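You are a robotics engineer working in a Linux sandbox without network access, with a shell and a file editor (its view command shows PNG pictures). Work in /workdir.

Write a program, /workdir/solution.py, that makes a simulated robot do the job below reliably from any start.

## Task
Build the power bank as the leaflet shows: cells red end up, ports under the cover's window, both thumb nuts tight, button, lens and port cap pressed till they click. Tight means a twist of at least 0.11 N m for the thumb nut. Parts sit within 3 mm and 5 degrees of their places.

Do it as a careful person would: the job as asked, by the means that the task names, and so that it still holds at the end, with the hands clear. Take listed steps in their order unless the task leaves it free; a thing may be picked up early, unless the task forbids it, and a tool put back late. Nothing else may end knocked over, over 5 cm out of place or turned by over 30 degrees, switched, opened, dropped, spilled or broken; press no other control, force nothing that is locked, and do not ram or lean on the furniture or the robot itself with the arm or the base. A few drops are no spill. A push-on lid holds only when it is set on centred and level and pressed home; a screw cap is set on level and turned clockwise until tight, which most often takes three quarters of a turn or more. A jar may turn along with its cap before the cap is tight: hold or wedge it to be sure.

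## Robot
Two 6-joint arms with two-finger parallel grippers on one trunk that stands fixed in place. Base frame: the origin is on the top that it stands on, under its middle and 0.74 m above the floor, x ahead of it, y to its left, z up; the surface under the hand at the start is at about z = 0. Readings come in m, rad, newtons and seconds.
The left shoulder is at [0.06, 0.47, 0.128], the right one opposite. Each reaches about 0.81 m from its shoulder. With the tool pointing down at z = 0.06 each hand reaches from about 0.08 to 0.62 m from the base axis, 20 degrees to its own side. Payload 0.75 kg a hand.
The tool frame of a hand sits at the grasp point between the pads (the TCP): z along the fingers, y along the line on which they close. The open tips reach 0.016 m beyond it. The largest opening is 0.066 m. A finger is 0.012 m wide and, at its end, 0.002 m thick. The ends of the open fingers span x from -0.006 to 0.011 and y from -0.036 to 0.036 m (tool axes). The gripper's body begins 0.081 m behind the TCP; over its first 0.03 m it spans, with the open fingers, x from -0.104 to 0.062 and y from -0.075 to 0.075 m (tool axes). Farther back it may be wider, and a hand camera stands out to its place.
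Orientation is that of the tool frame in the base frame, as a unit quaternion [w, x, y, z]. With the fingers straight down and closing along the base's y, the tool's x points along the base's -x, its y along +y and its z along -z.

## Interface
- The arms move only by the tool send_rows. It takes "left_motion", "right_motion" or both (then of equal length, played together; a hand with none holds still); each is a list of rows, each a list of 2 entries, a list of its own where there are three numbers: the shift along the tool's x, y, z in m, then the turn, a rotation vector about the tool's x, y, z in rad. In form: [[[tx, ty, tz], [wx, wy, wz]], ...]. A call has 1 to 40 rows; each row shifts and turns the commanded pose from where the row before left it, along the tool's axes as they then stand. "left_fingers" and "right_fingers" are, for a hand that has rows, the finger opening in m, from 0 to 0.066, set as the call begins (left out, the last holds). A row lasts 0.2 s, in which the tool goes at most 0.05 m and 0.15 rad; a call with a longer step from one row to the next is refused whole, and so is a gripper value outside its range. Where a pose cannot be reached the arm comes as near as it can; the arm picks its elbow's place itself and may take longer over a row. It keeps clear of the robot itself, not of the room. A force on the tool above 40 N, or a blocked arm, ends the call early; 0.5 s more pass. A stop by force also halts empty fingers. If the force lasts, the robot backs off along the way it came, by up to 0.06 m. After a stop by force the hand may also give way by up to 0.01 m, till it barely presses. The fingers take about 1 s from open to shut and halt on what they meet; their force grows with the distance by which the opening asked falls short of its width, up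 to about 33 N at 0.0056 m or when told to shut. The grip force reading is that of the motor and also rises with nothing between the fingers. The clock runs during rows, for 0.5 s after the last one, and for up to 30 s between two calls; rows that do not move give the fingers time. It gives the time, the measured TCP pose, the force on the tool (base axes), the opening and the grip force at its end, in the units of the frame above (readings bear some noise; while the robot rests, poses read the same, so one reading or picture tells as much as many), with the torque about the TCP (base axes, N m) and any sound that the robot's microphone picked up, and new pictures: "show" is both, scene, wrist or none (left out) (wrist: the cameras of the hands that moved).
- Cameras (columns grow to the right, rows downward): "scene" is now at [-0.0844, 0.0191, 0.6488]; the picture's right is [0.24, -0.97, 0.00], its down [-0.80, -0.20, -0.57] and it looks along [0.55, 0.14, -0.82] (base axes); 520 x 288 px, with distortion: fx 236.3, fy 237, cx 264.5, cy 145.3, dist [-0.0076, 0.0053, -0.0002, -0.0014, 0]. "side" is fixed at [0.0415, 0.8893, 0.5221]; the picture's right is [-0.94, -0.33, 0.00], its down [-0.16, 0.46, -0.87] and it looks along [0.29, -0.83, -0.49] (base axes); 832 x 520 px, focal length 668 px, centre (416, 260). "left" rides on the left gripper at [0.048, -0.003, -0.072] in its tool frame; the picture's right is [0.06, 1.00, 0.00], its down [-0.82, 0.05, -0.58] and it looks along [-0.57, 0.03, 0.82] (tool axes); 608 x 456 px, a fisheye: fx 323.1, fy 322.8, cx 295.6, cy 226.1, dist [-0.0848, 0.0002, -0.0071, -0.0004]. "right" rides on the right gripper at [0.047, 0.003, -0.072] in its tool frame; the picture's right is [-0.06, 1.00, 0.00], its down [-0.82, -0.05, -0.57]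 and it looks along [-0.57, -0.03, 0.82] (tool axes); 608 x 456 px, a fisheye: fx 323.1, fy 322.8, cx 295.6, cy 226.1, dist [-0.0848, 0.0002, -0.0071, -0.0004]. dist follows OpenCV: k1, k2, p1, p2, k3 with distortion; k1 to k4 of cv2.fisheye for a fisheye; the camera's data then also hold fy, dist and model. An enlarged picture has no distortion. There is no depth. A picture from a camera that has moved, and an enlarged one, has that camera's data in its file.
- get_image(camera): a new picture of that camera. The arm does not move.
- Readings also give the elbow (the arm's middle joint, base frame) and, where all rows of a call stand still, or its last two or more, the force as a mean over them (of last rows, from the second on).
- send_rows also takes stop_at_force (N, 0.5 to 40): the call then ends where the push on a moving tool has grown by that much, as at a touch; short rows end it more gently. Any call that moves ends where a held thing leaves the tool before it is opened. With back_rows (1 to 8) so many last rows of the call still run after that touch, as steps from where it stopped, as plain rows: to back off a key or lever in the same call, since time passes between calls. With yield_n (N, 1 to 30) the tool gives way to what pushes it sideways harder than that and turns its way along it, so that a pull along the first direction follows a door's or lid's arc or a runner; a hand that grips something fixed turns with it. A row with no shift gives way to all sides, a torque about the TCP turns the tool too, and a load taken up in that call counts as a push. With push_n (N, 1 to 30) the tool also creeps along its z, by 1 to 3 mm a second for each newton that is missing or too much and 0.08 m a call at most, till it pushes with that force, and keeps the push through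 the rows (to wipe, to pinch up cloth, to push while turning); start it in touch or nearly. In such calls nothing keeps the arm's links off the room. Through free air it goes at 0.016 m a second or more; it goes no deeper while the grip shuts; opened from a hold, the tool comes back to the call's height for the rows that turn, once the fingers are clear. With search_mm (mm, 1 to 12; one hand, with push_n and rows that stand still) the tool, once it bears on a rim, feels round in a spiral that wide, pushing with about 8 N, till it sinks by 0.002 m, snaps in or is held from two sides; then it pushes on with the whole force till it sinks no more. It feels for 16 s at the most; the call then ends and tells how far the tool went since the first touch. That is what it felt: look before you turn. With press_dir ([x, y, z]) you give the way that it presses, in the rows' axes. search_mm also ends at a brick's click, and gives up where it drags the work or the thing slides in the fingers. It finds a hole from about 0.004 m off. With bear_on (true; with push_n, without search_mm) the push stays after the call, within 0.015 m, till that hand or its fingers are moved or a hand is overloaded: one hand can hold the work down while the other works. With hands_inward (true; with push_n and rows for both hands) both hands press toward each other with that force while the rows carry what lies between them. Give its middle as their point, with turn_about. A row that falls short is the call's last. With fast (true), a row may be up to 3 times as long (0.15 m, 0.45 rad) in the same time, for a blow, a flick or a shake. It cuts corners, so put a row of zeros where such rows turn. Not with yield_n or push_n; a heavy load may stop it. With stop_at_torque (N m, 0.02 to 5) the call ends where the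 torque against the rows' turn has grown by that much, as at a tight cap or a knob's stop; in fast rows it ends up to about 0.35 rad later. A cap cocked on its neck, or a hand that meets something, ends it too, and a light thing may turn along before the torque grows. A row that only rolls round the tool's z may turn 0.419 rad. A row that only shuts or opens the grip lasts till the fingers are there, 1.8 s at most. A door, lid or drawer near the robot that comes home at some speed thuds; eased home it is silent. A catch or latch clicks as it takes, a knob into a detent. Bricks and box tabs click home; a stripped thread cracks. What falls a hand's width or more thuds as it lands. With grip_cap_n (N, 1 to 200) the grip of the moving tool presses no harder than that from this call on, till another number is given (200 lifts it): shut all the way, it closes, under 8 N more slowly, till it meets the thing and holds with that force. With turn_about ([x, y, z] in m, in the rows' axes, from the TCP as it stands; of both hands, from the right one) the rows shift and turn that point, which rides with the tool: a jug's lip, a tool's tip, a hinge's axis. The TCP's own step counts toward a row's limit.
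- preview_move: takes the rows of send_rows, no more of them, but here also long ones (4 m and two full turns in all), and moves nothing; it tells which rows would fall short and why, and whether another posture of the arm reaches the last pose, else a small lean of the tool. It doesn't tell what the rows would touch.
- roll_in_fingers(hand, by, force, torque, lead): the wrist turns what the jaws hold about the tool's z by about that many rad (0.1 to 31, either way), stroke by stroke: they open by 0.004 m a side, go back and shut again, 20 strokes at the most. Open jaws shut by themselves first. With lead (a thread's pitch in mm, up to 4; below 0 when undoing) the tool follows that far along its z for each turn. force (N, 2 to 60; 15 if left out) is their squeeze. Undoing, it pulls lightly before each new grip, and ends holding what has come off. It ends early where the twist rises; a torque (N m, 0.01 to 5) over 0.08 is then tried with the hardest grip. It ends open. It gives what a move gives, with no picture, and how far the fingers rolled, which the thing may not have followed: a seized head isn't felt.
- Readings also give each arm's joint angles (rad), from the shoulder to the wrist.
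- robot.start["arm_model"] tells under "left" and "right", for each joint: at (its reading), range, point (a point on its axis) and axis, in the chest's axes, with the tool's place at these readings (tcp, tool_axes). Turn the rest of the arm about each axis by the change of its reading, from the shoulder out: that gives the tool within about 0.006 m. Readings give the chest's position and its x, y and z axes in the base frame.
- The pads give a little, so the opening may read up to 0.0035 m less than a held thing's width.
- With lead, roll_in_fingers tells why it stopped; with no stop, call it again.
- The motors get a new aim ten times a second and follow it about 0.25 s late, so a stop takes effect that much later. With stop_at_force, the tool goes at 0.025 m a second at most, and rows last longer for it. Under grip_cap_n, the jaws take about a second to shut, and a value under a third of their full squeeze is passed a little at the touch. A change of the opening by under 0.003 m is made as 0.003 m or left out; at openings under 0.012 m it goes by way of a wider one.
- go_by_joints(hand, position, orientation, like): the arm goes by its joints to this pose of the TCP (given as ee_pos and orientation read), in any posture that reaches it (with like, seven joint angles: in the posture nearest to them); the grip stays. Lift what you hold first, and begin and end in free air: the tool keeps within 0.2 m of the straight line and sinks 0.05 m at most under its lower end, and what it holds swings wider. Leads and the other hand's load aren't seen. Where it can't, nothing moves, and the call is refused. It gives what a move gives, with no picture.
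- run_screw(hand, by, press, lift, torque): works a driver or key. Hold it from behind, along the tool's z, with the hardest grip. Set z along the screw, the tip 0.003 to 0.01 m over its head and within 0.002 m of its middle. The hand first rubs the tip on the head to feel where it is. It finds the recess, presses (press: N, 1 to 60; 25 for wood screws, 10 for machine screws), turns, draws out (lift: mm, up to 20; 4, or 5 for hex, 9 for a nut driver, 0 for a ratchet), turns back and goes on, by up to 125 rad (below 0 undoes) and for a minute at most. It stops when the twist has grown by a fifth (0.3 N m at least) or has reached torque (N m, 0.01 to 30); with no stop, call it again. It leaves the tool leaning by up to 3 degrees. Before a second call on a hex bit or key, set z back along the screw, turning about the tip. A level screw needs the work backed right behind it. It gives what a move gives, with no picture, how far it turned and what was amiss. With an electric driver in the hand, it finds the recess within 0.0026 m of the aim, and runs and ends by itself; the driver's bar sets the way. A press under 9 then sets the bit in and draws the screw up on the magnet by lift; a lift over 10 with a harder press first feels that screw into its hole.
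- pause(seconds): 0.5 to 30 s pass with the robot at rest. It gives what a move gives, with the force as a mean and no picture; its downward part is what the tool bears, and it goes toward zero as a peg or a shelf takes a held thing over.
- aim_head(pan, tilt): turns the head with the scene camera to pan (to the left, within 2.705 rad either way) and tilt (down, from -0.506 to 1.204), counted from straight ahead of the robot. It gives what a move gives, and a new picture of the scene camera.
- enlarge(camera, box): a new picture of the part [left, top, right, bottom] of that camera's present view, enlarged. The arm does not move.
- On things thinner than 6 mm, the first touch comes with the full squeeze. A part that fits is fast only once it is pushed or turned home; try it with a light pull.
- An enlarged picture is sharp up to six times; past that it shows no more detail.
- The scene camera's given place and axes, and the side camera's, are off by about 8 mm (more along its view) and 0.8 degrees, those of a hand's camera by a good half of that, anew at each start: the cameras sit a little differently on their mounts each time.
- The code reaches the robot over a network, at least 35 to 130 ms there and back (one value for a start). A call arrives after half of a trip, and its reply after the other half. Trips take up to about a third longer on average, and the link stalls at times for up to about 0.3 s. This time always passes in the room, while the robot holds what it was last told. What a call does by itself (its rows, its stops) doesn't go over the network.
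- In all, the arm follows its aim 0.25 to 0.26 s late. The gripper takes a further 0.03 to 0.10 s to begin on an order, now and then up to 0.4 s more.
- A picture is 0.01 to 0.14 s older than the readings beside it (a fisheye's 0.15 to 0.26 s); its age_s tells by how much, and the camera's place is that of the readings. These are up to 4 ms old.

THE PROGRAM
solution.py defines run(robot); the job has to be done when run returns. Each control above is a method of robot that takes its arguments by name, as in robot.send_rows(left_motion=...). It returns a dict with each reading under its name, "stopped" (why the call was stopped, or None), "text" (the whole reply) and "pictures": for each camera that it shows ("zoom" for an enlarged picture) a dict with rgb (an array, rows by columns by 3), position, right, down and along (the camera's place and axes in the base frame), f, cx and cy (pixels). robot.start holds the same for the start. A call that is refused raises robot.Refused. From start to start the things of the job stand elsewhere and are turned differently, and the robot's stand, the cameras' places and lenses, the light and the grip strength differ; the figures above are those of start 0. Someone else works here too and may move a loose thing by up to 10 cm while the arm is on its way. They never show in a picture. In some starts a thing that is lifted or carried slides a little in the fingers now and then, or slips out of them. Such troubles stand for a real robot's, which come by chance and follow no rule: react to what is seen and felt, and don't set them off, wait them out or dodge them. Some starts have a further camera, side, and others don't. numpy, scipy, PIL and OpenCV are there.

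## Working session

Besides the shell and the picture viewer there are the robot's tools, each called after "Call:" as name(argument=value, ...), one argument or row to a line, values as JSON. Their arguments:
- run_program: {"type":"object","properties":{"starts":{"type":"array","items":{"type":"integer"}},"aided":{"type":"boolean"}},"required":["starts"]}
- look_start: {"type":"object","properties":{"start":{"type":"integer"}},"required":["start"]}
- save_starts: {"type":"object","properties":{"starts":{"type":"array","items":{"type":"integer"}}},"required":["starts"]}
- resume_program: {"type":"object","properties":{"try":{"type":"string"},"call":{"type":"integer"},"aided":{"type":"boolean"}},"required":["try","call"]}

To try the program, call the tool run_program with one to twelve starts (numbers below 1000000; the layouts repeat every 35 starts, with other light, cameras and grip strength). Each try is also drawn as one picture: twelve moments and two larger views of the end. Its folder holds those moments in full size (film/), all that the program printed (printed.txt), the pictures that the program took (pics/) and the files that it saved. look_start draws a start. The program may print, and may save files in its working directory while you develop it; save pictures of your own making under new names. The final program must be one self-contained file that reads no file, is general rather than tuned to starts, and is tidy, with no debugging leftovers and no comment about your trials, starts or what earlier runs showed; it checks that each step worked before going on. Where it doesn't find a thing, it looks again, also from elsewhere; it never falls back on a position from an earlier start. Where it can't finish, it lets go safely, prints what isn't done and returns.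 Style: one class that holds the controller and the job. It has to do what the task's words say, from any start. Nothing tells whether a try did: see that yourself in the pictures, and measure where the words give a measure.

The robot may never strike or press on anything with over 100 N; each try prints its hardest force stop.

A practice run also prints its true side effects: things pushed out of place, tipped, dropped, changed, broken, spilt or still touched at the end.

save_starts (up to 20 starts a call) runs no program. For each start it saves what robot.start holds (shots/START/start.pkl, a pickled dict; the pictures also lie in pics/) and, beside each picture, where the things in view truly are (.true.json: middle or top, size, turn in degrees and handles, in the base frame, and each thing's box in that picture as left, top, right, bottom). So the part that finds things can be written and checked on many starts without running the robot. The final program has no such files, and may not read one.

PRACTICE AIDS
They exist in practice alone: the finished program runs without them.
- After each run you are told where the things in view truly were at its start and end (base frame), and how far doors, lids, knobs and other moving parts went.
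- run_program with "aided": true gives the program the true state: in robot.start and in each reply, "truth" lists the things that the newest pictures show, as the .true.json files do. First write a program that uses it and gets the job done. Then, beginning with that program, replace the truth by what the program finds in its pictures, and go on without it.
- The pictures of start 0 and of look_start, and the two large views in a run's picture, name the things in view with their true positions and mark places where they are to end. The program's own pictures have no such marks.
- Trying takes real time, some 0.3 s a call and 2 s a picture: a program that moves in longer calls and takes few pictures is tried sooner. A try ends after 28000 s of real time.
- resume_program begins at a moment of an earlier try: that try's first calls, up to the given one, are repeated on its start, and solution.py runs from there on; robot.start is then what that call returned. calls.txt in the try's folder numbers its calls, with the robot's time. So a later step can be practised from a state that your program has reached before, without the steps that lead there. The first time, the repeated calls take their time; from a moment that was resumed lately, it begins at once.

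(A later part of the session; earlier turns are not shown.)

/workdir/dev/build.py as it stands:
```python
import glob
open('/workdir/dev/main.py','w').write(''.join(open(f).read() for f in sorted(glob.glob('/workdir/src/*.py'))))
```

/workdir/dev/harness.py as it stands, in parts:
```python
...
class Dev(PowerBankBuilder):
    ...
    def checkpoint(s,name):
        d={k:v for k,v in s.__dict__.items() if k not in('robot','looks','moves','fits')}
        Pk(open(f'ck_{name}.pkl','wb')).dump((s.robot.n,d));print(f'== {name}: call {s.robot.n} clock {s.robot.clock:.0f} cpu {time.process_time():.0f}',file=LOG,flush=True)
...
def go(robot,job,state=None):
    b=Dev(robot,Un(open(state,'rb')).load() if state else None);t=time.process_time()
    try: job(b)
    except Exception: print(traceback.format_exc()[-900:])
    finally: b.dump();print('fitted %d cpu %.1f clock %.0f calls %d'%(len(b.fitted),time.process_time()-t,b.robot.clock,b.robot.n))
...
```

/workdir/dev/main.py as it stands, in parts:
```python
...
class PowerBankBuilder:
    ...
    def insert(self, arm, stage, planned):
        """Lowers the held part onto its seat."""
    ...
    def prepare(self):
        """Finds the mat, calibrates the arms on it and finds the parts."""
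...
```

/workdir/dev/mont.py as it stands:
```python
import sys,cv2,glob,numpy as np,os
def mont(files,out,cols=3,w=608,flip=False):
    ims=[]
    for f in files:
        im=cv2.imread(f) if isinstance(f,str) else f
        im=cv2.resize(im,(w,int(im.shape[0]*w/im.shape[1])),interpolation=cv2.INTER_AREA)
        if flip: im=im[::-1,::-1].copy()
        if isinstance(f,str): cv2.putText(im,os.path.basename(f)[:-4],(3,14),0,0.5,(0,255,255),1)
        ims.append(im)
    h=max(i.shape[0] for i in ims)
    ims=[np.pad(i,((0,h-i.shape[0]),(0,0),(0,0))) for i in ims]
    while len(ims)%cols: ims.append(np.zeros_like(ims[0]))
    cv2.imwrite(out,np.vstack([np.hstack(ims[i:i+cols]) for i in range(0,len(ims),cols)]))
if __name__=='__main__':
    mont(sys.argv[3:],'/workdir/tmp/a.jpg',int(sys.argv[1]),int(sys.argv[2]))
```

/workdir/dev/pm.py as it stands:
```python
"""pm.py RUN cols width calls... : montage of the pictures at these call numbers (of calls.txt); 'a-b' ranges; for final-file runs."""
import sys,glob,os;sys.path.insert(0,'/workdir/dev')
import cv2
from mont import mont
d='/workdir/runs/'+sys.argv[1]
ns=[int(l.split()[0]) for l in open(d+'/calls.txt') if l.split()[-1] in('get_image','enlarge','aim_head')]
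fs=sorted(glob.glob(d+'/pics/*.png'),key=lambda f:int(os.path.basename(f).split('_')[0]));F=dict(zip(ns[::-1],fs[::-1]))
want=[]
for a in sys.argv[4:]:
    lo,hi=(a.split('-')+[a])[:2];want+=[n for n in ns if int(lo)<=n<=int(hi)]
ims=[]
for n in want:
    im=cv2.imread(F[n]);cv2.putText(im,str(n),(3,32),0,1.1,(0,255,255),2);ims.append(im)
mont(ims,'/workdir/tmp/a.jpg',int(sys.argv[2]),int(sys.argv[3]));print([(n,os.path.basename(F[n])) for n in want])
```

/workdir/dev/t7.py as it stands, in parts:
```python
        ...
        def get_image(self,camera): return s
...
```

```bash
cd /workdir; awk '$2>1060 && $2<1290 {printf "%s:%s:%s ", $1,$2,substr($4,1,4)}' runs/070_start52785/calls.txt; echo; python3 dev/pm.py 070_start52785 6 240 770-880 | cut -c1-900
```

```text
684:1069.5:send 685:1070.5:send 686:1073.8:send 687:1075.0:send 688:1076.0:send 689:1082.4:send 690:1083.2:send 691:1084.0:send 692:1084.8:send 693:1085.6:send 694:1086.9:send 695:1088.1:send 696:1088.9:go_b 697:1091.9:send 698:1093.0:paus 699:1093.1:get_ 700:1093.2:enla 701:1097.8:send 702:1101.8:send 703:1102.9:paus 704:1103.0:get_ 705:1103.1:enla 706:1104.4:send 707:1106.2:send 708:1108.0:send 709:1110.0:send 710:1111.0:send 711:1112.4:send 712:1117.8:send 713:1118.9:paus 714:1119.0:get_ 715:1119.1:enla 716:1121.0:send 717:1122.8:send 718:1124.5:send 719:1126.5:send 720:1127.5:send 721:1128.7:send 722:1135.2:send 723:1136.3:paus 724:1136.4:get_ 725:1136.5:enla 726:1141.7:send 727:1142.8:paus 728:1142.9:get_ 729:1143.0:enla 730:1148.2:send 731:1150.6:send 732:1151.7:paus 733:1151.8:get_ 734:1151.9:enla 735:1155.8:send 736:1156.9:paus 737:1157.0:get_ 738:1157.1:enla 739:1160.5:send 740:1161.6:paus 741:1161.7:get_ 742:1162.9:send 743:1164.0:paus 744:1164.1:get_ 745:1165.3:send 746:1166.4:paus 747:1166.5:get_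 748:1168.5:send 749:1169.6:paus 750:1169.7:get_ 751:1170.9:send 752:1172.0:paus 753:1172.0:get_ 754:1173.3:send 755:1174.3:paus 756:1174.4:get_ 757:1177.2:send 758:1178.2:paus 759:1178.3:get_ 760:1179.9:send 761:1181.0:paus 762:1181.1:get_ 763:1182.3:send 764:1183.4:paus 765:1183.5:get_ 766:1186.1:send 767:1188.5:send 768:1189.6:paus 769:1189.7:get_ 770:1190.9:send 771:1192.0:paus 772:1192.0:get_ 773:1192.9:go_b 774:1194.1:send 775:1195.2:paus 776:1195.2:get_ 777:1198.5:send 778:1205.1:send 779:1206.2:paus 780:1206.3:get_ 781:1206.4:enla 782:1215.0:send 783:1217.0:send 784:1218.1:paus 785:1218.2:get_ 786:1218.3:enla 787:1223.6:send 788:1224.7:paus 789:1224.8:get_ 790:1224.9:enla 791:1228.8:send 792:1229.8:paus 793:1229.9:get_ 794:1230.0:enla 795:1233.5:send 796:1234.6:paus 797:1234.7:get_ 798:1235.9:send 799:1237.0:paus 800:1237.1:get_ 801:1238.3:send 802:1239.4:paus 803:1239.5:get_ 804:1241.5:send 805:1242.5:paus 806:1242.6:get_ 807:1243.8:send 808:1244.9:paus 809:1245.0:get_ 810:1246.2:send 811:1247.3:paus 812:1247.4:get_ 813:1250.0:send 814:1251.1:paus 815:1251.2:get_ 816:1252.6:send 817:1253.7:paus 818:1253.8:get_ 819:1254.6:go_b 820:1255.8:send 821:1256.9:paus 822:1257.0:get_ 823:1259.6:send 824:1262.0:send 825:1263.1:paus 826:1263.2:get_ 827:1264.4:send 828:1265.5:paus 829:1265.6:get_ 830:1266.8:send 831:1268.0:paus 832:1268.1:get_ 833:1270.5:send 834:1274.0:send 835:1275.0:paus 836:1275.1:get_ 837:1277.0:send 838:1278.0:paus 839:1278.1:get_ 840:1280.3:send 841:1281.4:paus 842:1281.5:get_ 843:1283.1:send 844:1284.2:paus 845:1284.3:get_ 846:1286.1:send 847:1287.2:paus 848:1287.3:get_ 849:1289.1:send 
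[(772, '829_right.png'), (776, '833_right.png'), (780, '838_left.png'), (781, '839_zoom.png'), (785, '843_left.png'), (786, '844_zoom.png'), (789, '847_left.png'), (790, '848_zoom.png'), (793, '851_left.png'), (794, '852_zoom.png'), (797, '855_left.png'), (800, '858_left.png'), (803, '861_left.png'), (806, '864_left.png'), (809, '867_left.png'), (812, '870_left.png'), (815, '873_left.png'), (818, '876_left.png'), (822, '880_left.png'), (826, '884_right.png'), (829, '887_right.png'), (832, '890_right.png'), (836, '895_left.png'), (839, '898_left.png'), (842, '901_left.png'), (845, '904_left.png'), (848, '907_left.png'), (851, '910_left.png'), (854, '913_left.png'), (857, '916_left.png'), (860, '919_left.png'), (863, '922_left.png'), (867, '926_right.png'), (870, '929_right.png'), (873, '932_right.png'), (876, '935_right.png'), (880, '939_left.png')]
```

```bash
cd /workdir; python3 dev/pm.py 070_start52785 4 350 699-738 | cut -c1-900
```

```text
[(699, '755_left.png'), (700, '756_zoom.png'), (704, '760_right.png'), (705, '761_zoom.png'), (714, '770_right.png'), (715, '771_zoom.png'), (724, '780_right.png'), (725, '781_zoom.png'), (728, '785_right.png'), (729, '786_zoom.png'), (733, '790_left.png'), (734, '791_zoom.png'), (737, '794_left.png'), (738, '795_zoom.png')]
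```

View /workdir/tmp/a.jpg

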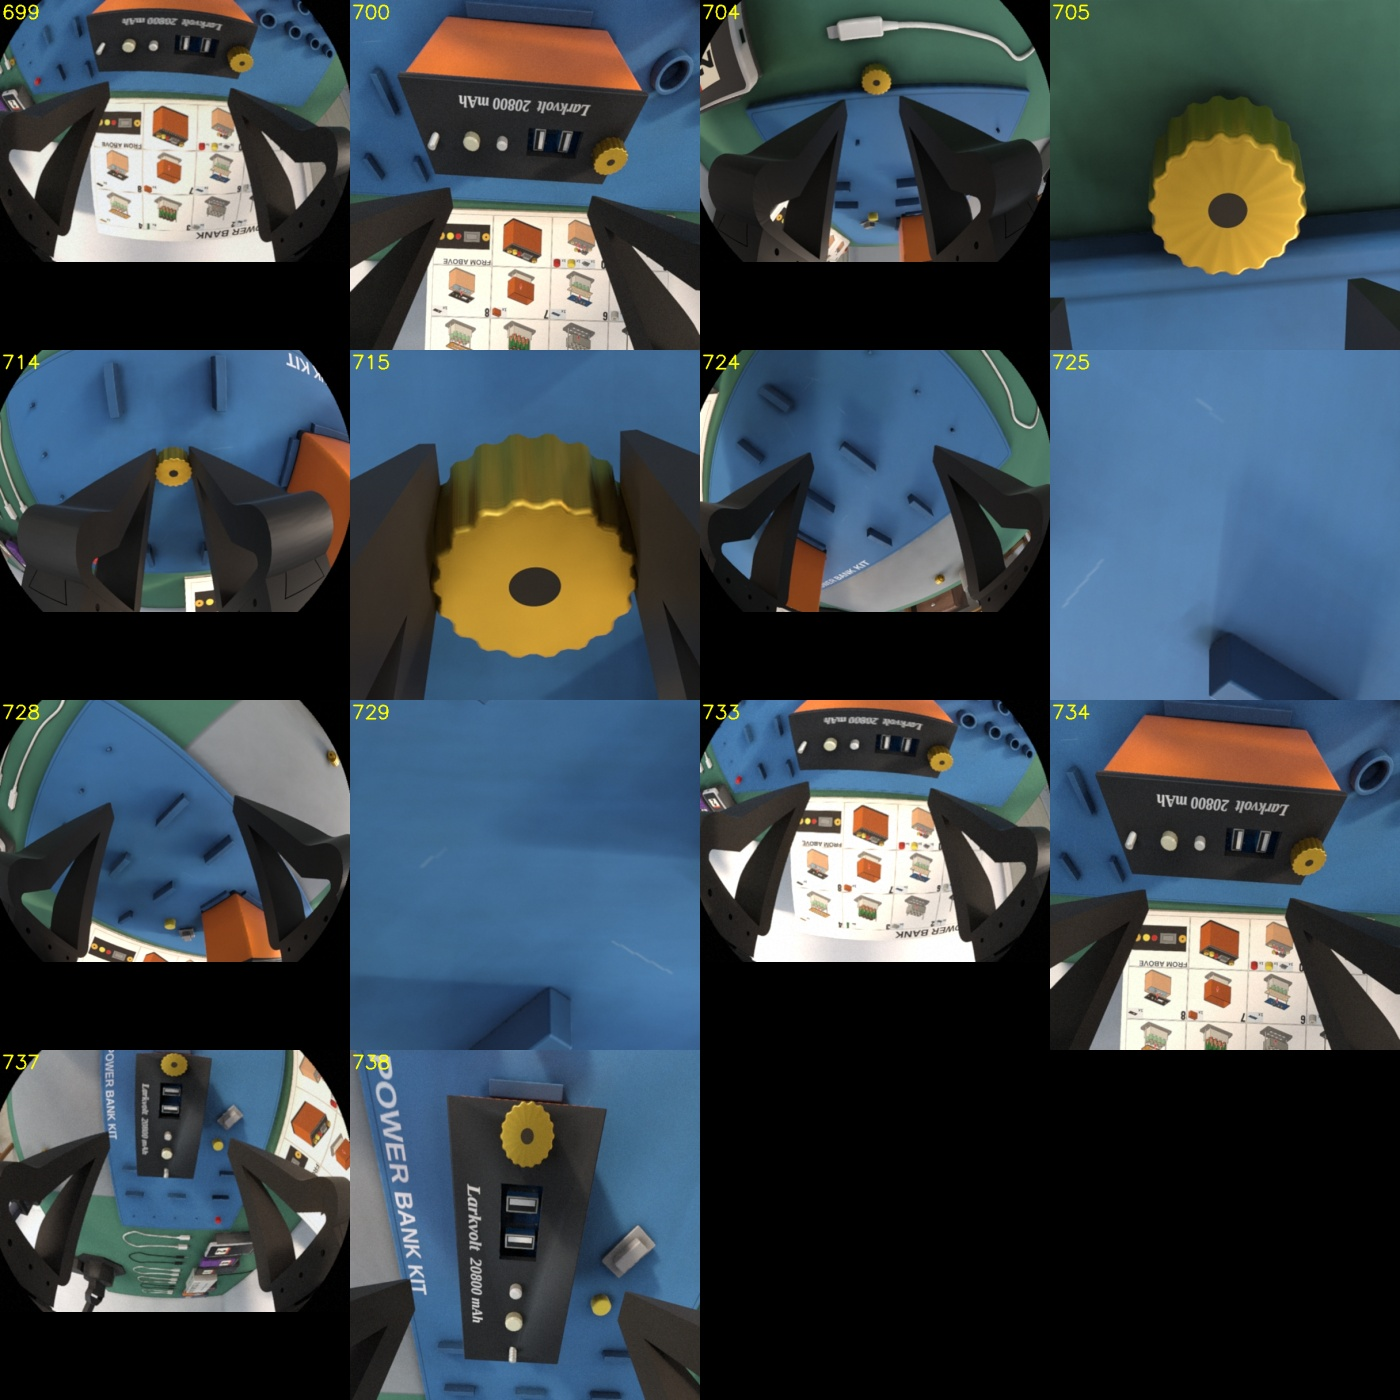

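```bash
cd /workdir; cat > solution.py <<'E'
import numpy as np
Z=[[[0,0,0],[0,0,0]]]
def show(r):
    print({k:r[k] for k in r if k.startswith('right_') and 'elbow' not in k}, r.get('stopped'), r.get('heard'))
def run(robot):
    show(robot.start)
    robot.get_image(camera='right'); robot.enlarge(camera='right',box=[220,130,380,290])
    r=robot.send_rows(right_motion=Z,right_fingers=0.024);show(r)
    robot.get_image(camera='right'); robot.enlarge(camera='right',box=[220,130,380,290])
    r=robot.pause(seconds=1.0);show(r)
    robot.get_image(camera='right'); robot.enlarge(camera='right',box=[220,130,380,290])
E
```

```text
(no output)
```

Call:
resume_program(
  try="070_start52785",
  call=719,
)

```text
start 52785: the program ran to its end; ended at 1130 s after 8 calls; force stops 0; side effects: bank board is still touched; picture: runs/071_start52785/film.png
truly, at the start (base frame, m): cell cage middle [0.418, 0.27, 0.028], turned -90.0 degrees; cell middle [0.215, 0.432, 0.041], turned 95.0 degrees; cell middle [0.248, 0.39, 0.041], turned -90.0 degrees; cell middle [0.248, 0.34, 0.041], turned -90.0 degrees; cell middle [0.285, 0.263, 0.041], turned -109.0 degrees; cell middle [0.3, 0.44, 0.041], turned -90.0 degrees; cell middle [0.3, 0.39, 0.041], turned -90.0 degrees; cell middle [0.3, 0.34, 0.041], turned -90.0 degrees; cell middle [0.329, 0.26, 0.041], turned 176.0 degrees; contact plate middle [0.251, 0.01, 0.022], turned -90.0 degrees; spacer middle [0.225, -0.074, 0.014], turned -112.0 degrees; spacer middle [0.209, -0.115, 0.014], turned 72.0 degrees; charger board middle [0.331, 0.01, 0.026], turned -90.0 degrees; orange case middle [0.413, 0.405, 0.054], turned -90.0 degrees; top cover middle [0.418, 0.01, 0.026], turned -90.0 degrees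; thumb nut middle [0.305, -0.127, 0.015], turned 5.0 degrees
truly, at the end (base frame, m): cell cage middle [0.308, 0.169, 0.036], turned -90.0 degrees; cell middle [0.318, 0.137, 0.048], turned -12.0 degrees; cell middle [0.319, 0.158, 0.048], turned -155.0 degrees; cell middle [0.319, 0.179, 0.048], turned -148.0 degrees; cell middle [0.298, 0.179, 0.048], turned -90.0 degrees; cell middle [0.297, 0.157, 0.048], turned -122.0 degrees; cell middle [0.319, 0.2, 0.048], turned -140.0 degrees; cell middle [0.297, 0.137, 0.048], turned -88.0 degrees; cell middle [0.298, 0.2, 0.048], turned -54.0 degrees; contact plate middle [0.308, 0.169, 0.083], turned -90.0 degrees; spacer middle [0.309, 0.221, 0.091], turned -21.0 degrees; spacer middle [0.308, 0.117, 0.091], turned 68.0 degrees; charger board middle [0.308, 0.168, 0.103], turned -90.0 degrees; orange case middle [0.308, 0.169, 0.062], turned -90.0 degrees; top cover middle [0.307, 0.169, 0.113], turned -90.0 degrees; thumb nut middle [0.308, 0.221, 0.119], turned -69.0 degrees
{'right_ee_pos': [0.2846, 0.0225, 0.0281], 'right_orientation': [0.11, -0.05, 0.993, 0.012], 'right_ft_force': [-3.4, -10.2, 5.1], 'right_ft_torque': [0.24, 0.02, 0.02], 'right_grip_width': 0.0167, 'right_grasp_force': 32.8, 'right_joint angles': [1.213, 0.682, 0.0, 1.229, -0.213, 1.127, 1.194]} None None
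{'right_ee_pos': [0.2845, 0.0221, 0.0259], 'right_orientation': [0.109, -0.051, 0.993, 0.01], 'right_ft_force': [-2.1, -8.3, 5.2], 'right_mean force': [-3.03, -8.09, 4.47], 'right_ft_torque': [0.14, -0.03, 0.06], 'right_grip_width': 0.0239, 'right_grasp_force': 0.4, 'right_joint angles': [1.213, 0.688, 0.0, 1.227, -0.213, 1.129, 1.194]} None None
{'right_ee_pos': [0.2845, 0.0221, 0.0259], 'right_orientation': [0.109, -0.051, 0.993, 0.009], 'right_ft_force': [-4.1, -8.2, 6.0], 'right_mean force': [-2.71, -7.58, 5.36], 'right_ft_torque': [0.13, 0.04, 0.03], 'right_grip_width': 0.0239, 'right_grasp_force': 0.8, 'right_joint angles': [1.213, 0.688, 0.0, 1.227, -0.213, 1.131, 1.194]} None None
```

```bash
cd /workdir; ls runs/071_start52785/pics/*.png | tail -8; python3 - <<'E'
import sys,glob;sys.path.insert(0,'dev')
import cv2
from mont import mont
fs=sorted(glob.glob('runs/071_start52785/pics/*.png'),key=lambda f:int(f.split('/')[-1].split('_')[0]))[-6:]
print(fs)
mont([cv2.imread(f) for f in fs[0::2]+fs[1::2]],'tmp/a.jpg',3,420)
E
```

```text
runs/071_start52785/pics/777_right.png
runs/071_start52785/pics/778_zoom.png
runs/071_start52785/pics/780_right.png
runs/071_start52785/pics/781_zoom.png
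runs/071_start52785/pics/783_right.png
runs/071_start52785/pics/784_zoom.png
['runs/071_start52785/pics/777_right.png', 'runs/071_start52785/pics/778_zoom.png', 'runs/071_start52785/pics/780_right.png', 'runs/071_start52785/pics/781_zoom.png', 'runs/071_start52785/pics/783_right.png', 'runs/071_start52785/pics/784_zoom.png']
```

View /workdir/tmp/a.jpg

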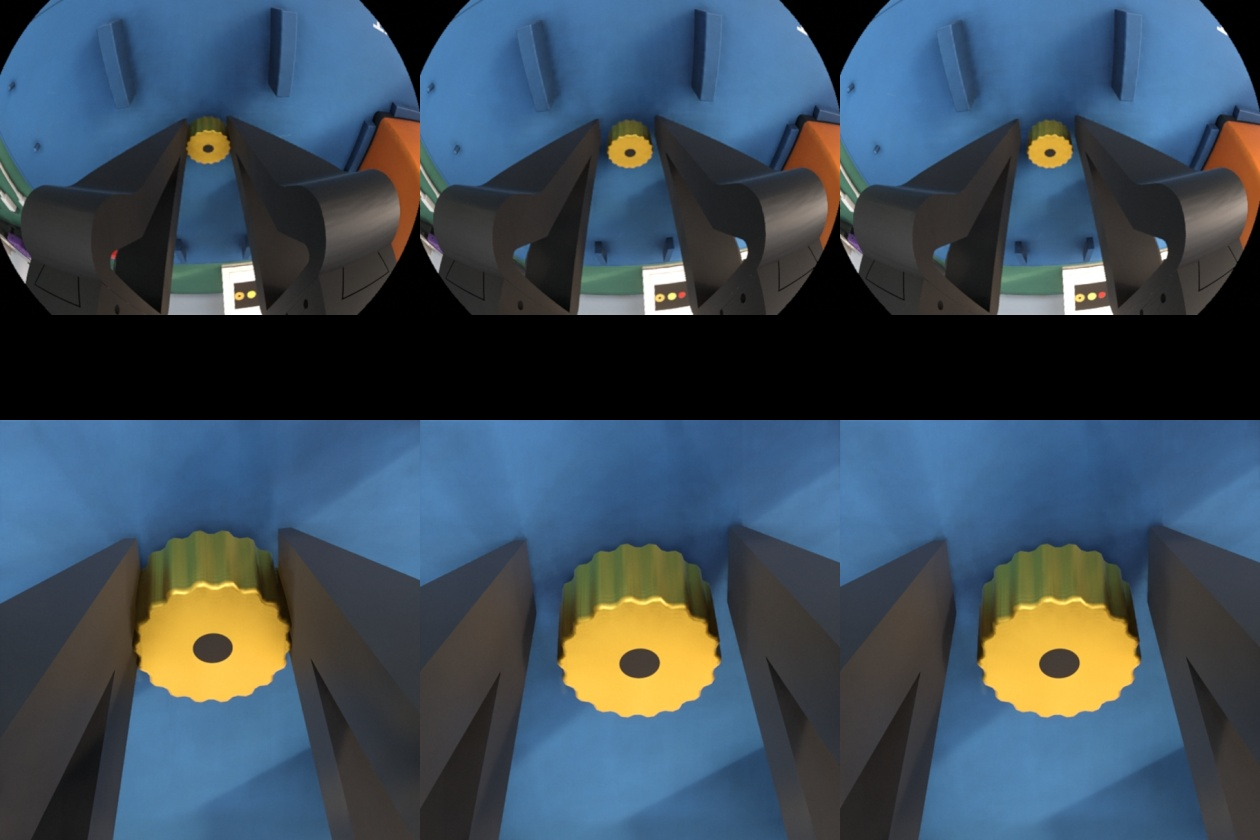

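```bash
cd /workdir; cat > solution.py <<'E'
def show(r):
    print({k:r[k] for k in r if k.startswith('right_') and 'elbow' not in k}, r.get('stopped'), r.get('heard'))
def run(robot):
    show(robot.start)
    robot.get_image(camera='right'); robot.enlarge(camera='right',box=[170,60,430,320]); robot.get_image(camera='scene')
    r=robot.pause(seconds=1.0);show(r)
    robot.get_image(camera='right'); robot.enlarge(camera='right',box=[170,60,430,320]); robot.get_image(camera='scene')
E
```

```text
(no output)
```

Call:
resume_program(
  try="070_start52785",
  call=721,
)

```text
start 52785: the program ran to its end; ended at 1131 s after 7 calls; force stops 0; side effects: none; picture: runs/072_start52785/film.png
truly, at the start (base frame, m): cell cage middle [0.418, 0.27, 0.028], turned -90.0 degrees; cell middle [0.215, 0.432, 0.041], turned 95.0 degrees; cell middle [0.248, 0.39, 0.041], turned -90.0 degrees; cell middle [0.248, 0.34, 0.041], turned -90.0 degrees; cell middle [0.285, 0.263, 0.041], turned -109.0 degrees; cell middle [0.3, 0.44, 0.041], turned -90.0 degrees; cell middle [0.3, 0.39, 0.041], turned -90.0 degrees; cell middle [0.3, 0.34, 0.041], turned -90.0 degrees; cell middle [0.329, 0.26, 0.041], turned 176.0 degrees; contact plate middle [0.251, 0.01, 0.022], turned -90.0 degrees; spacer middle [0.225, -0.074, 0.014], turned -112.0 degrees; spacer middle [0.209, -0.115, 0.014], turned 72.0 degrees; charger board middle [0.331, 0.01, 0.026], turned -90.0 degrees; orange case middle [0.413, 0.405, 0.054], turned -90.0 degrees; top cover middle [0.418, 0.01, 0.026], turned -90.0 degrees; thumb nut middle [0.305, -0.127, 0.015], turned 5.0 degrees
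truly, at the end (base frame, m): charger board middle [0.308, 0.168, 0.103], turned -90.0 degrees; orange case middle [0.308, 0.169, 0.062], turned -90.0 degrees; top cover middle [0.307, 0.169, 0.113], turned -90.0 degrees; thumb nut middle [0.308, 0.221, 0.119], turned -69.0 degrees; thumb nut middle [0.066, 0.069, 0.009], turned 19.0 degrees; button cap middle [0.431, -0.092, 0.014], turned -90.0 degrees; torch lens middle [0.385, 0.097, 0.014], turned 156.0 degrees; port cap middle [0.397, 0.143, 0.016], turned 53.0 degrees; foot plate middle [0.308, 0.169, 0.065], turned -90.0 degrees; power bank work board middle [0.343, 0.17, 0.012], turned -90.0 degrees; small flat plug middle [0.366, -0.184, 0.004], turned -90.0 degrees; white charging lead middle [0.267, -0.21, 0.002]; wide plug middle [0.367, -0.236, 0.005], turned -90.0 degrees; silver phone middle [0.501, -0.205, 0.032], turned -90.0 degrees; round pin plug middle [0.37, -0.308, 0.005], turned -90.0 degrees; black charging lead middle [0.267, -0.334, 0.002]
{'right_ee_pos': [0.2837, 0.0216, 0.0532], 'right_orientation': [0.107, -0.049, 0.993, 0.005], 'right_ft_force': [-0.4, -2.9, -7.8], 'right_ft_torque': [0.21, -0.15, 0.04], 'right_grip_width': 0.0238, 'right_grasp_force': 0.1, 'right_joint angles': [1.215, 0.66, 0.0, 1.18, -0.204, 1.213, 1.18]} None None
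{'right_ee_pos': [0.2839, 0.0224, 0.0548], 'right_orientation': [0.107, -0.048, 0.993, 0.007], 'right_ft_force': [0.7, -1.6, -6.7], 'right_mean force': [-0.38, -1.88, -7.36], 'right_ft_torque': [0.19, -0.18, 0.06], 'right_grip_width': 0.0238, 'right_grasp_force': 0.0, 'right_joint angles': [1.215, 0.66, 0.0, 1.176, -0.204, 1.215, 1.18]} None None
```

```bash
cd /workdir; python3 - <<'E'
import sys,glob;sys.path.insert(0,'dev')
import cv2
from mont import mont
fs=sorted(glob.glob('runs/072_start52785/pics/*.png'),key=lambda f:int(f.split('/')[-1].split('_')[0]))[-6:]
print(fs)
mont([cv2.imread(f) for f in fs],'tmp/a.jpg',3,420)
E
```

```text
['runs/072_start52785/pics/780_right.png', 'runs/072_start52785/pics/781_zoom.png', 'runs/072_start52785/pics/782_scene.png', 'runs/072_start52785/pics/784_right.png', 'runs/072_start52785/pics/785_zoom.png', 'runs/072_start52785/pics/786_scene.png']
```

View /workdir/tmp/a.jpg

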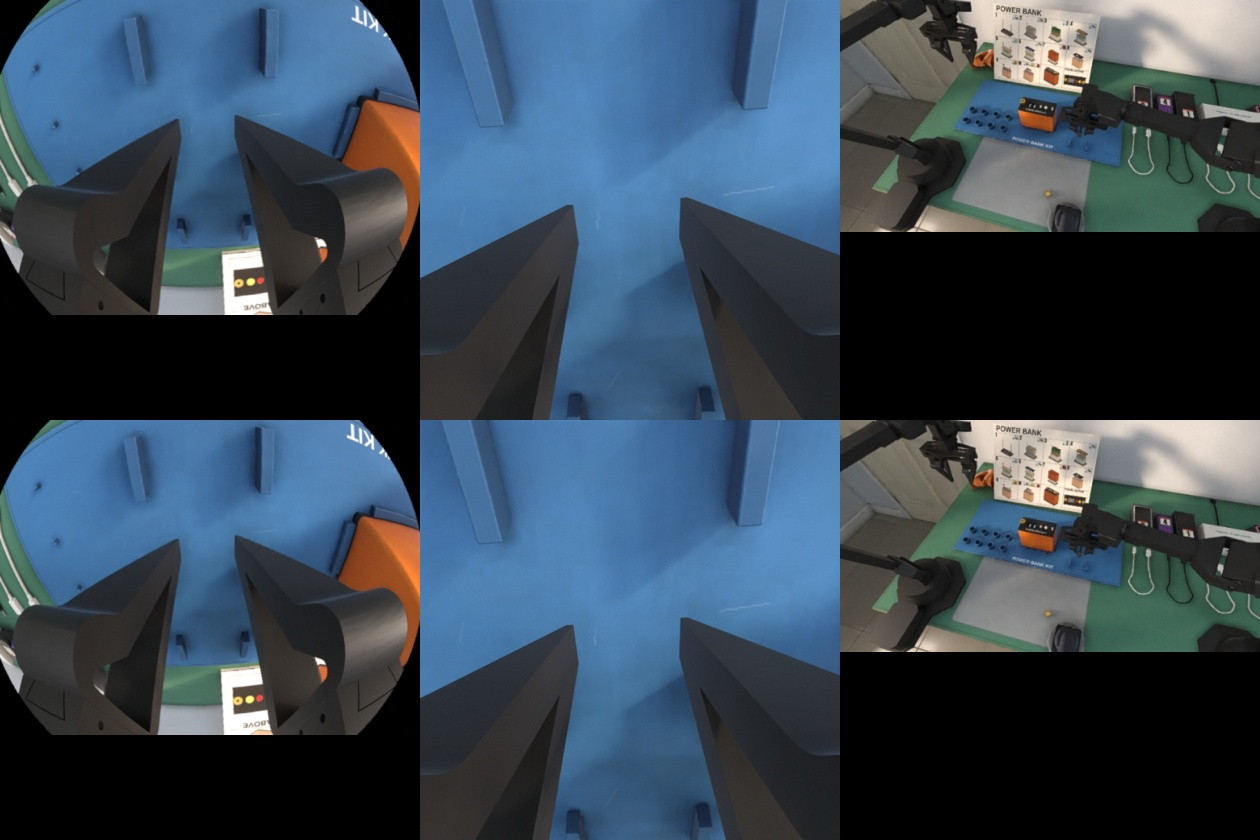

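```bash
cd /workdir; cat > solution.py <<'E'
def show(r):
    print({k:r[k] for k in r if k.startswith('right_') and 'elbow' not in k}, r.get('stopped'), r.get('heard'))
def run(robot):
    show(robot.start)
    robot.get_image(camera='right'); robot.enlarge(camera='right',box=[170,60,430,320]); robot.get_image(camera='scene')
    r=robot.send_rows(right_motion=[[[0.002,0,-0.01],[0,0,0]]]*3);show(r)
    robot.get_image(camera='right'); robot.enlarge(camera='right',box=[170,60,430,320]); robot.get_image(camera='scene')
E
```

```text
(no output)
```

Call:
resume_program(
  try="070_start52785",
  call=720,
)

```text
start 52785: the program ran to its end; ended at 1129 s after 7 calls; force stops 0; side effects: none; picture: runs/073_start52785/film.png
truly, at the start (base frame, m): cell cage middle [0.418, 0.27, 0.028], turned -90.0 degrees; cell middle [0.215, 0.432, 0.041], turned 95.0 degrees; cell middle [0.248, 0.39, 0.041], turned -90.0 degrees; cell middle [0.248, 0.34, 0.041], turned -90.0 degrees; cell middle [0.285, 0.263, 0.041], turned -109.0 degrees; cell middle [0.3, 0.44, 0.041], turned -90.0 degrees; cell middle [0.3, 0.39, 0.041], turned -90.0 degrees; cell middle [0.3, 0.34, 0.041], turned -90.0 degrees; cell middle [0.329, 0.26, 0.041], turned 176.0 degrees; contact plate middle [0.251, 0.01, 0.022], turned -90.0 degrees; spacer middle [0.225, -0.074, 0.014], turned -112.0 degrees; spacer middle [0.209, -0.115, 0.014], turned 72.0 degrees; charger board middle [0.331, 0.01, 0.026], turned -90.0 degrees; orange case middle [0.413, 0.405, 0.054], turned -90.0 degrees; top cover middle [0.418, 0.01, 0.026], turned -90.0 degrees; thumb nut middle [0.305, -0.127, 0.015], turned 5.0 degrees
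truly, at the end (base frame, m): charger board middle [0.308, 0.168, 0.103], turned -90.0 degrees; orange case middle [0.308, 0.169, 0.062], turned -90.0 degrees; top cover middle [0.307, 0.169, 0.113], turned -90.0 degrees; thumb nut middle [0.308, 0.221, 0.119], turned -69.0 degrees; thumb nut middle [0.066, 0.069, 0.009], turned 19.0 degrees; button cap middle [0.431, -0.092, 0.014], turned -90.0 degrees; torch lens middle [0.385, 0.097, 0.014], turned 156.0 degrees; port cap middle [0.397, 0.143, 0.016], turned 53.0 degrees; foot plate middle [0.308, 0.169, 0.065], turned -90.0 degrees; power bank work board middle [0.343, 0.17, 0.012], turned -90.0 degrees; small flat plug middle [0.366, -0.184, 0.004], turned -90.0 degrees; white charging lead middle [0.267, -0.21, 0.002]; wide plug middle [0.367, -0.236, 0.005], turned -90.0 degrees; silver phone middle [0.501, -0.205, 0.032], turned -90.0 degrees; round pin plug middle [0.37, -0.308, 0.005], turned -90.0 degrees; black charging lead middle [0.267, -0.334, 0.002]
{'right_ee_pos': [0.2842, 0.022, 0.0259], 'right_orientation': [0.109, -0.051, 0.993, 0.01], 'right_ft_force': [-2.3, -7.6, 5.2], 'right_mean force': [-2.85, -8.32, 4.88], 'right_ft_torque': [0.13, 0.01, 0.03], 'right_grip_width': 0.0239, 'right_grasp_force': 0.9, 'right_joint angles': [1.213, 0.688, 0.0, 1.229, -0.213, 1.129, 1.194]} None thud
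{'right_ee_pos': [0.271, 0.0169, 0.0287], 'right_orientation': [0.101, -0.053, 0.993, -0.012], 'right_ft_force': [2.2, 7.4, -6.1], 'right_ft_torque': [0.2, -0.17, 0.13], 'right_grip_width': 0.0238, 'right_grasp_force': 0.0, 'right_joint angles': [1.236, 0.681, 0.0, 1.227, -0.211, 1.187, 1.203]} None None
```

```bash
cd /workdir; python3 - <<'E'
import sys,glob;sys.path.insert(0,'dev')
import cv2
from mont import mont
fs=sorted(glob.glob('runs/073_start52785/pics/*.png'),key=lambda f:int(f.split('/')[-1].split('_')[0]))[-6:]
print(fs)
mont([cv2.imread(f) for f in fs],'tmp/a.jpg',3,420)
E
```

```text
['runs/073_start52785/pics/779_right.png', 'runs/073_start52785/pics/780_zoom.png', 'runs/073_start52785/pics/781_scene.png', 'runs/073_start52785/pics/783_right.png', 'runs/073_start52785/pics/784_zoom.png', 'runs/073_start52785/pics/785_scene.png']
```

```bash
cd /workdir; cp dev/final_069.py solution.py; cat dev/res.py; cat dev/drop2.py; awk '$2>1150 && $2<1330 {printf "%s:%s ", $1,substr($4,1,4)}' runs/070_start230508/calls.txt; echo
```

```text
import sys; sys.path.insert(0,'/workdir/dev')
from harness import *
CK,FITTED,MORE='%s',%d,%d
def job(b):
    b.fitted=b.fitted[:FITTED];b.parts=[];b.robot.n=0;b.read(b.robot.pause(seconds=.5))
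    for a in b.arms: b.lose_aim(a);a.held=a.plan=None
    b.survey(SWEEPS[:1]);b.checkpoint('s')
    for st in STAGES[FITTED:FITTED+MORE]: b.complete(st)
    for a in b.arms: b.park(a)
def run(robot): go(robot,job,CK)
import sys; sys.path.insert(0,'/workdir/dev')
from harness import *
import harness,random,zlib
class Dropper(Dev):
    due=False
    def travel(b,arm,pose,height=TRAVEL,**o):
        if arm.held is not None and b.due:
            b.due=False;rnd=b.rnd;kind=arm.plan.part.kind;T=b.tool(arm);f=rnd.choice([0,rnd.uniform(0,.85)]);b.park(b.left if arm is b.right else b.right)
            if f:
                top=lambda p:b.within_reach(arm,shifted(p,z=max(height-p[2,3],0)))
                mid=b.blend(arm,top(T),top(pose),f);b.move(arm,top(T),mid);nxt=b.blend(arm,top(T),top(pose),f+.1)
            else: nxt=b.within_reach(arm,shifted(T,rnd.uniform(-.005,.005),rnd.uniform(-.005,.005),.07))
            at=middle_of(kind,b.tool(arm)@arm.held);arm.held=None;b.move(arm,nxt,pace=.015,fingers=arm.plan.grip.width+.008)
            b.note('DROP',kind.name,f,1000*at);b.dropped=(kind,f,at);raise Mishap('dropped')
        return super().travel(arm,pose,height,**o)
    def survey(b,sweeps):
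        old=[p for p in b.parts if p.sure];super().survey(sweeps)
        if getattr(b,'dropped',None):
            kind,f,at=b.dropped;b.dropped=None;new=[p for p in b.parts if not any(p.kind is q.kind and same_place(q,p.kind,p.pose,.004) for q in old)]
            b.story+=' f%.1f>'%f+','.join('%s(%.0f %.0f %.0f t%.0f)'%(p.kind.name[:4],*1000*middle_of(p.kind,p.pose),tilt_of(p.pose)/DEG) for p in new);b.checkpoint('d%d'%len(b.fitted))
    def note(b,*w):
        print(b.robot.n,*w,file=LOG,flush=True)
        if w[0]=='MISHAP' and str(w[1])!='dropped': b.story+=' [%d %s]'%(b.robot.n,str(w[1])[-22:])
        if str(w[0]).startswith('JAM'): b.story+=' jam'
harness.Dev=Dropper
main.print=lambda *a:None
def job(b):
    b.story='';b.prepare();b.checkpoint('0');b.rnd=rnd=random.Random(zlib.crc32(b.robot.start['pictures']['scene']['rgb'].tobytes()));lost=0
    for i,st in enumerate(STAGES):
        b.due=rnd.random()<(.4 if st.kind is CELL else .35);b.story=''
        try: b.complete(st)
        except Unfinished as u:
            print(i,st.kind.name,b.story,'FAILED');lost+=1
            if st.kind in(CAGE,PLATE,SPACER,BOARD,CASE,COVER) or lost>1: break
            b.parts=[p for p in b.parts if p.kind is not st.kind or b.missing(st.kind)];b.fitted.append(SimpleNamespace(kind=st.kind,pose=b.base@st.seat,sure=True));continue
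        if b.story: print(i,st.kind.name,b.story)
    for a in b.arms: b.park(a)
def run(robot): go(robot,job)
798:send 799:send 800:send 801:send 802:send 803:send 804:send 805:go_b 806:send 807:send 808:paus 809:get_ 810:enla 811:send 812:send 813:send 814:send 815:send 816:send 817:send 818:paus 819:get_ 820:enla 821:enla 822:send 823:send 824:send 825:send 826:send 827:send 828:send 829:send 830:send 831:send 832:paus 833:get_ 834:enla 835:send 836:paus 837:get_ 838:enla 839:send 840:send 841:send 842:send 843:send 844:send 845:send 846:go_b 847:send 848:send 849:send 850:go_b 851:send 852:paus 853:get_ 854:send 855:paus 856:get_ 857:send 858:paus 859:get_ 860:send 861:paus 862:get_ 863:send 864:paus 865:get_ 866:send 867:paus 868:get_ 869:send 870:paus 871:get_ 872:send 873:paus 874:get_ 875:send 876:paus 877:get_ 878:send 879:send 880:paus 881:get_ 882:send 883:paus 884:get_ 885:send 886:paus 887:get_ 888:send 889:send 890:paus 891:get_ 892:enla 893:send 894:paus 895:get_ 896:enla 897:send 898:paus 899:get_ 900:send 901:paus 902:get_ 903:send 904:paus 905:get_ 906:send 907:paus 908:get_ 909:send 910:paus 911:get_ 912:send 913:paus 914:get_ 915:send 916:paus 917:get_ 918:send 919:paus 920:get_ 921:send 922:paus 923:get_ 924:send 925:send 926:paus 927:get_ 928:send 929:paus 930:get_ 931:send 932:paus 933:get_ 934:send 935:send 936:paus 937:get_ 938:send 939:paus 940:get_ 941:send 942:paus 
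```

```bash
cd /workdir; python3 dev/pm.py 070_start230508 4 350 837-838 865-874 891-896 935-950 | cut -c1-900
```

```text
[(837, '893_left.png'), (838, '894_zoom.png'), (865, '922_left.png'), (868, '925_left.png'), (871, '928_left.png'), (874, '931_left.png'), (891, '948_left.png'), (892, '949_zoom.png'), (895, '952_left.png'), (896, '953_zoom.png'), (937, '995_left.png'), (940, '998_left.png'), (943, '1001_left.png'), (946, '1004_left.png'), (950, '1008_left.png')]
```

View /workdir/tmp/a.jpg

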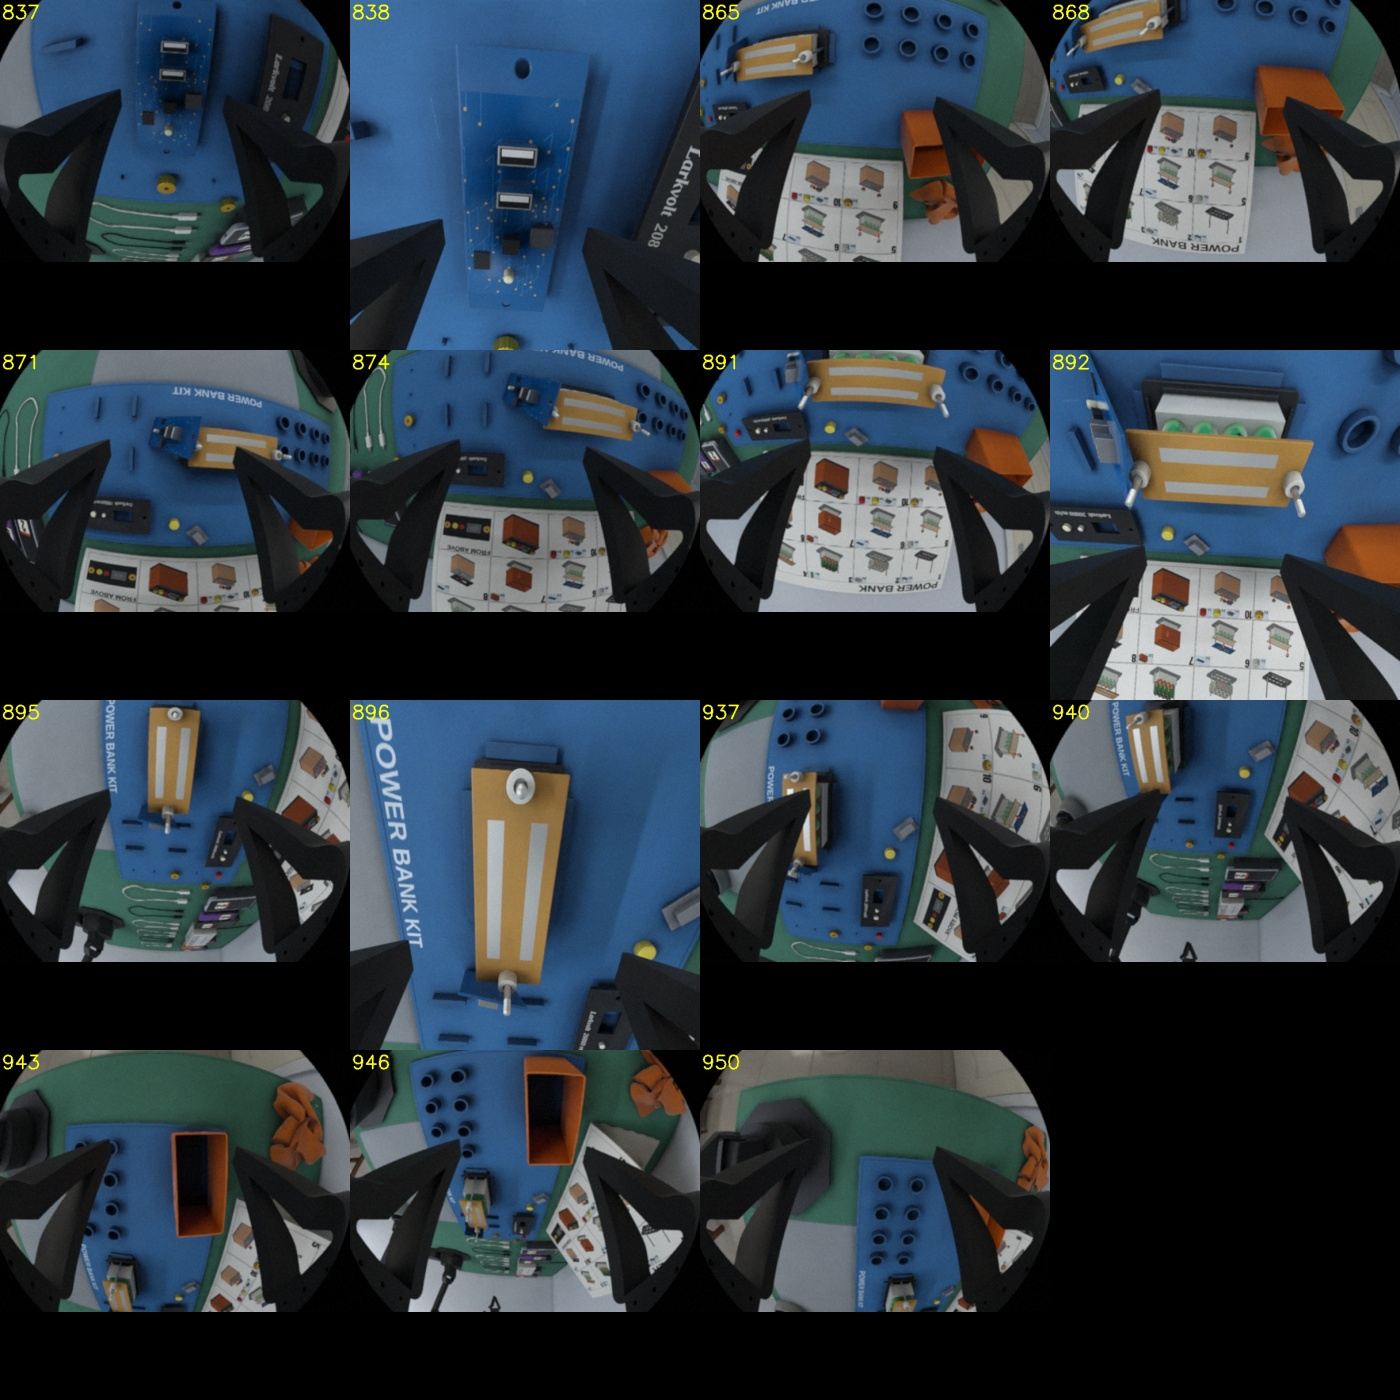

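```bash
cd /workdir; python3 dev/build.py; cat > dev/prep.py <<'E'
import sys; sys.path.insert(0,'/workdir/dev')
from harness import *
def job(b): b.prepare();b.checkpoint('0')
def run(robot): go(robot,job)
E
cp dev/prep.py solution.py; cat src/d_find.py | grep -n "note\|fits.append"; cat dev/ed.py; grep "==" runs/068_start146/log.txt
```

```text
34:        self.note("mat", 1000 * (carried(mat.pose, corners) - corners).ravel(), round(mat.share, 2))
68:        self.note("survey", "; ".join("%s %.0f %.0f %.0f y%.0f t%.0f" % (p.kind.name, *1000 * middle_of(p.kind, p.pose), yaw_of(p.pose) / DEG, tilt_of(p.pose) / DEG) for p in self.parts))
101:        return identify(views, kind, pose, self.note) if views else None
def sub(p,*pairs):
    p='/workdir/src/'+p.removesuffix('.py')+'.py';s=open(p).read()
    for a,b in pairs:
        assert s.count(a)==1,(p,a,s.count(a))
        s=s.replace(a,b)
    open(p,'w').write(s)
def cut(p,a,b,new):
    p='/workdir/src/'+p.removesuffix('.py')+'.py';s=open(p).read();i=s.index(a);j=s.index(b,i+1) if b else len(s);open(p,'w').write(s[:i]+new+s[j:])
== 1: call 281 clock 396 cpu 33
== 2: call 312 clock 438 cpu 34
== 3: call 339 clock 475 cpu 36
== 4: call 369 clock 516 cpu 38
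== 5: call 398 clock 554 cpu 39
== 6: call 428 clock 591 cpu 40
== 7: call 458 clock 628 cpu 42
== 8: call 486 clock 663 cpu 43
== 9: call 518 clock 707 cpu 44
== 10: call 544 clock 742 cpu 45
== 11: call 570 clock 782 cpu 46
== 12: call 622 clock 858 cpu 51
== 13: call 647 clock 894 cpu 52
== 14: call 676 clock 937 cpu 53
== 15: call 706 clock 981 cpu 55
== 16: call 848 clock 1256 cpu 62
== 17: call 959 clock 1497 cpu 66
== 18: call 1021 clock 1593 cpu 74
== 19: call 1067 clock 1660 cpu 75
== 20: call 1130 clock 1759 cpu 80
```

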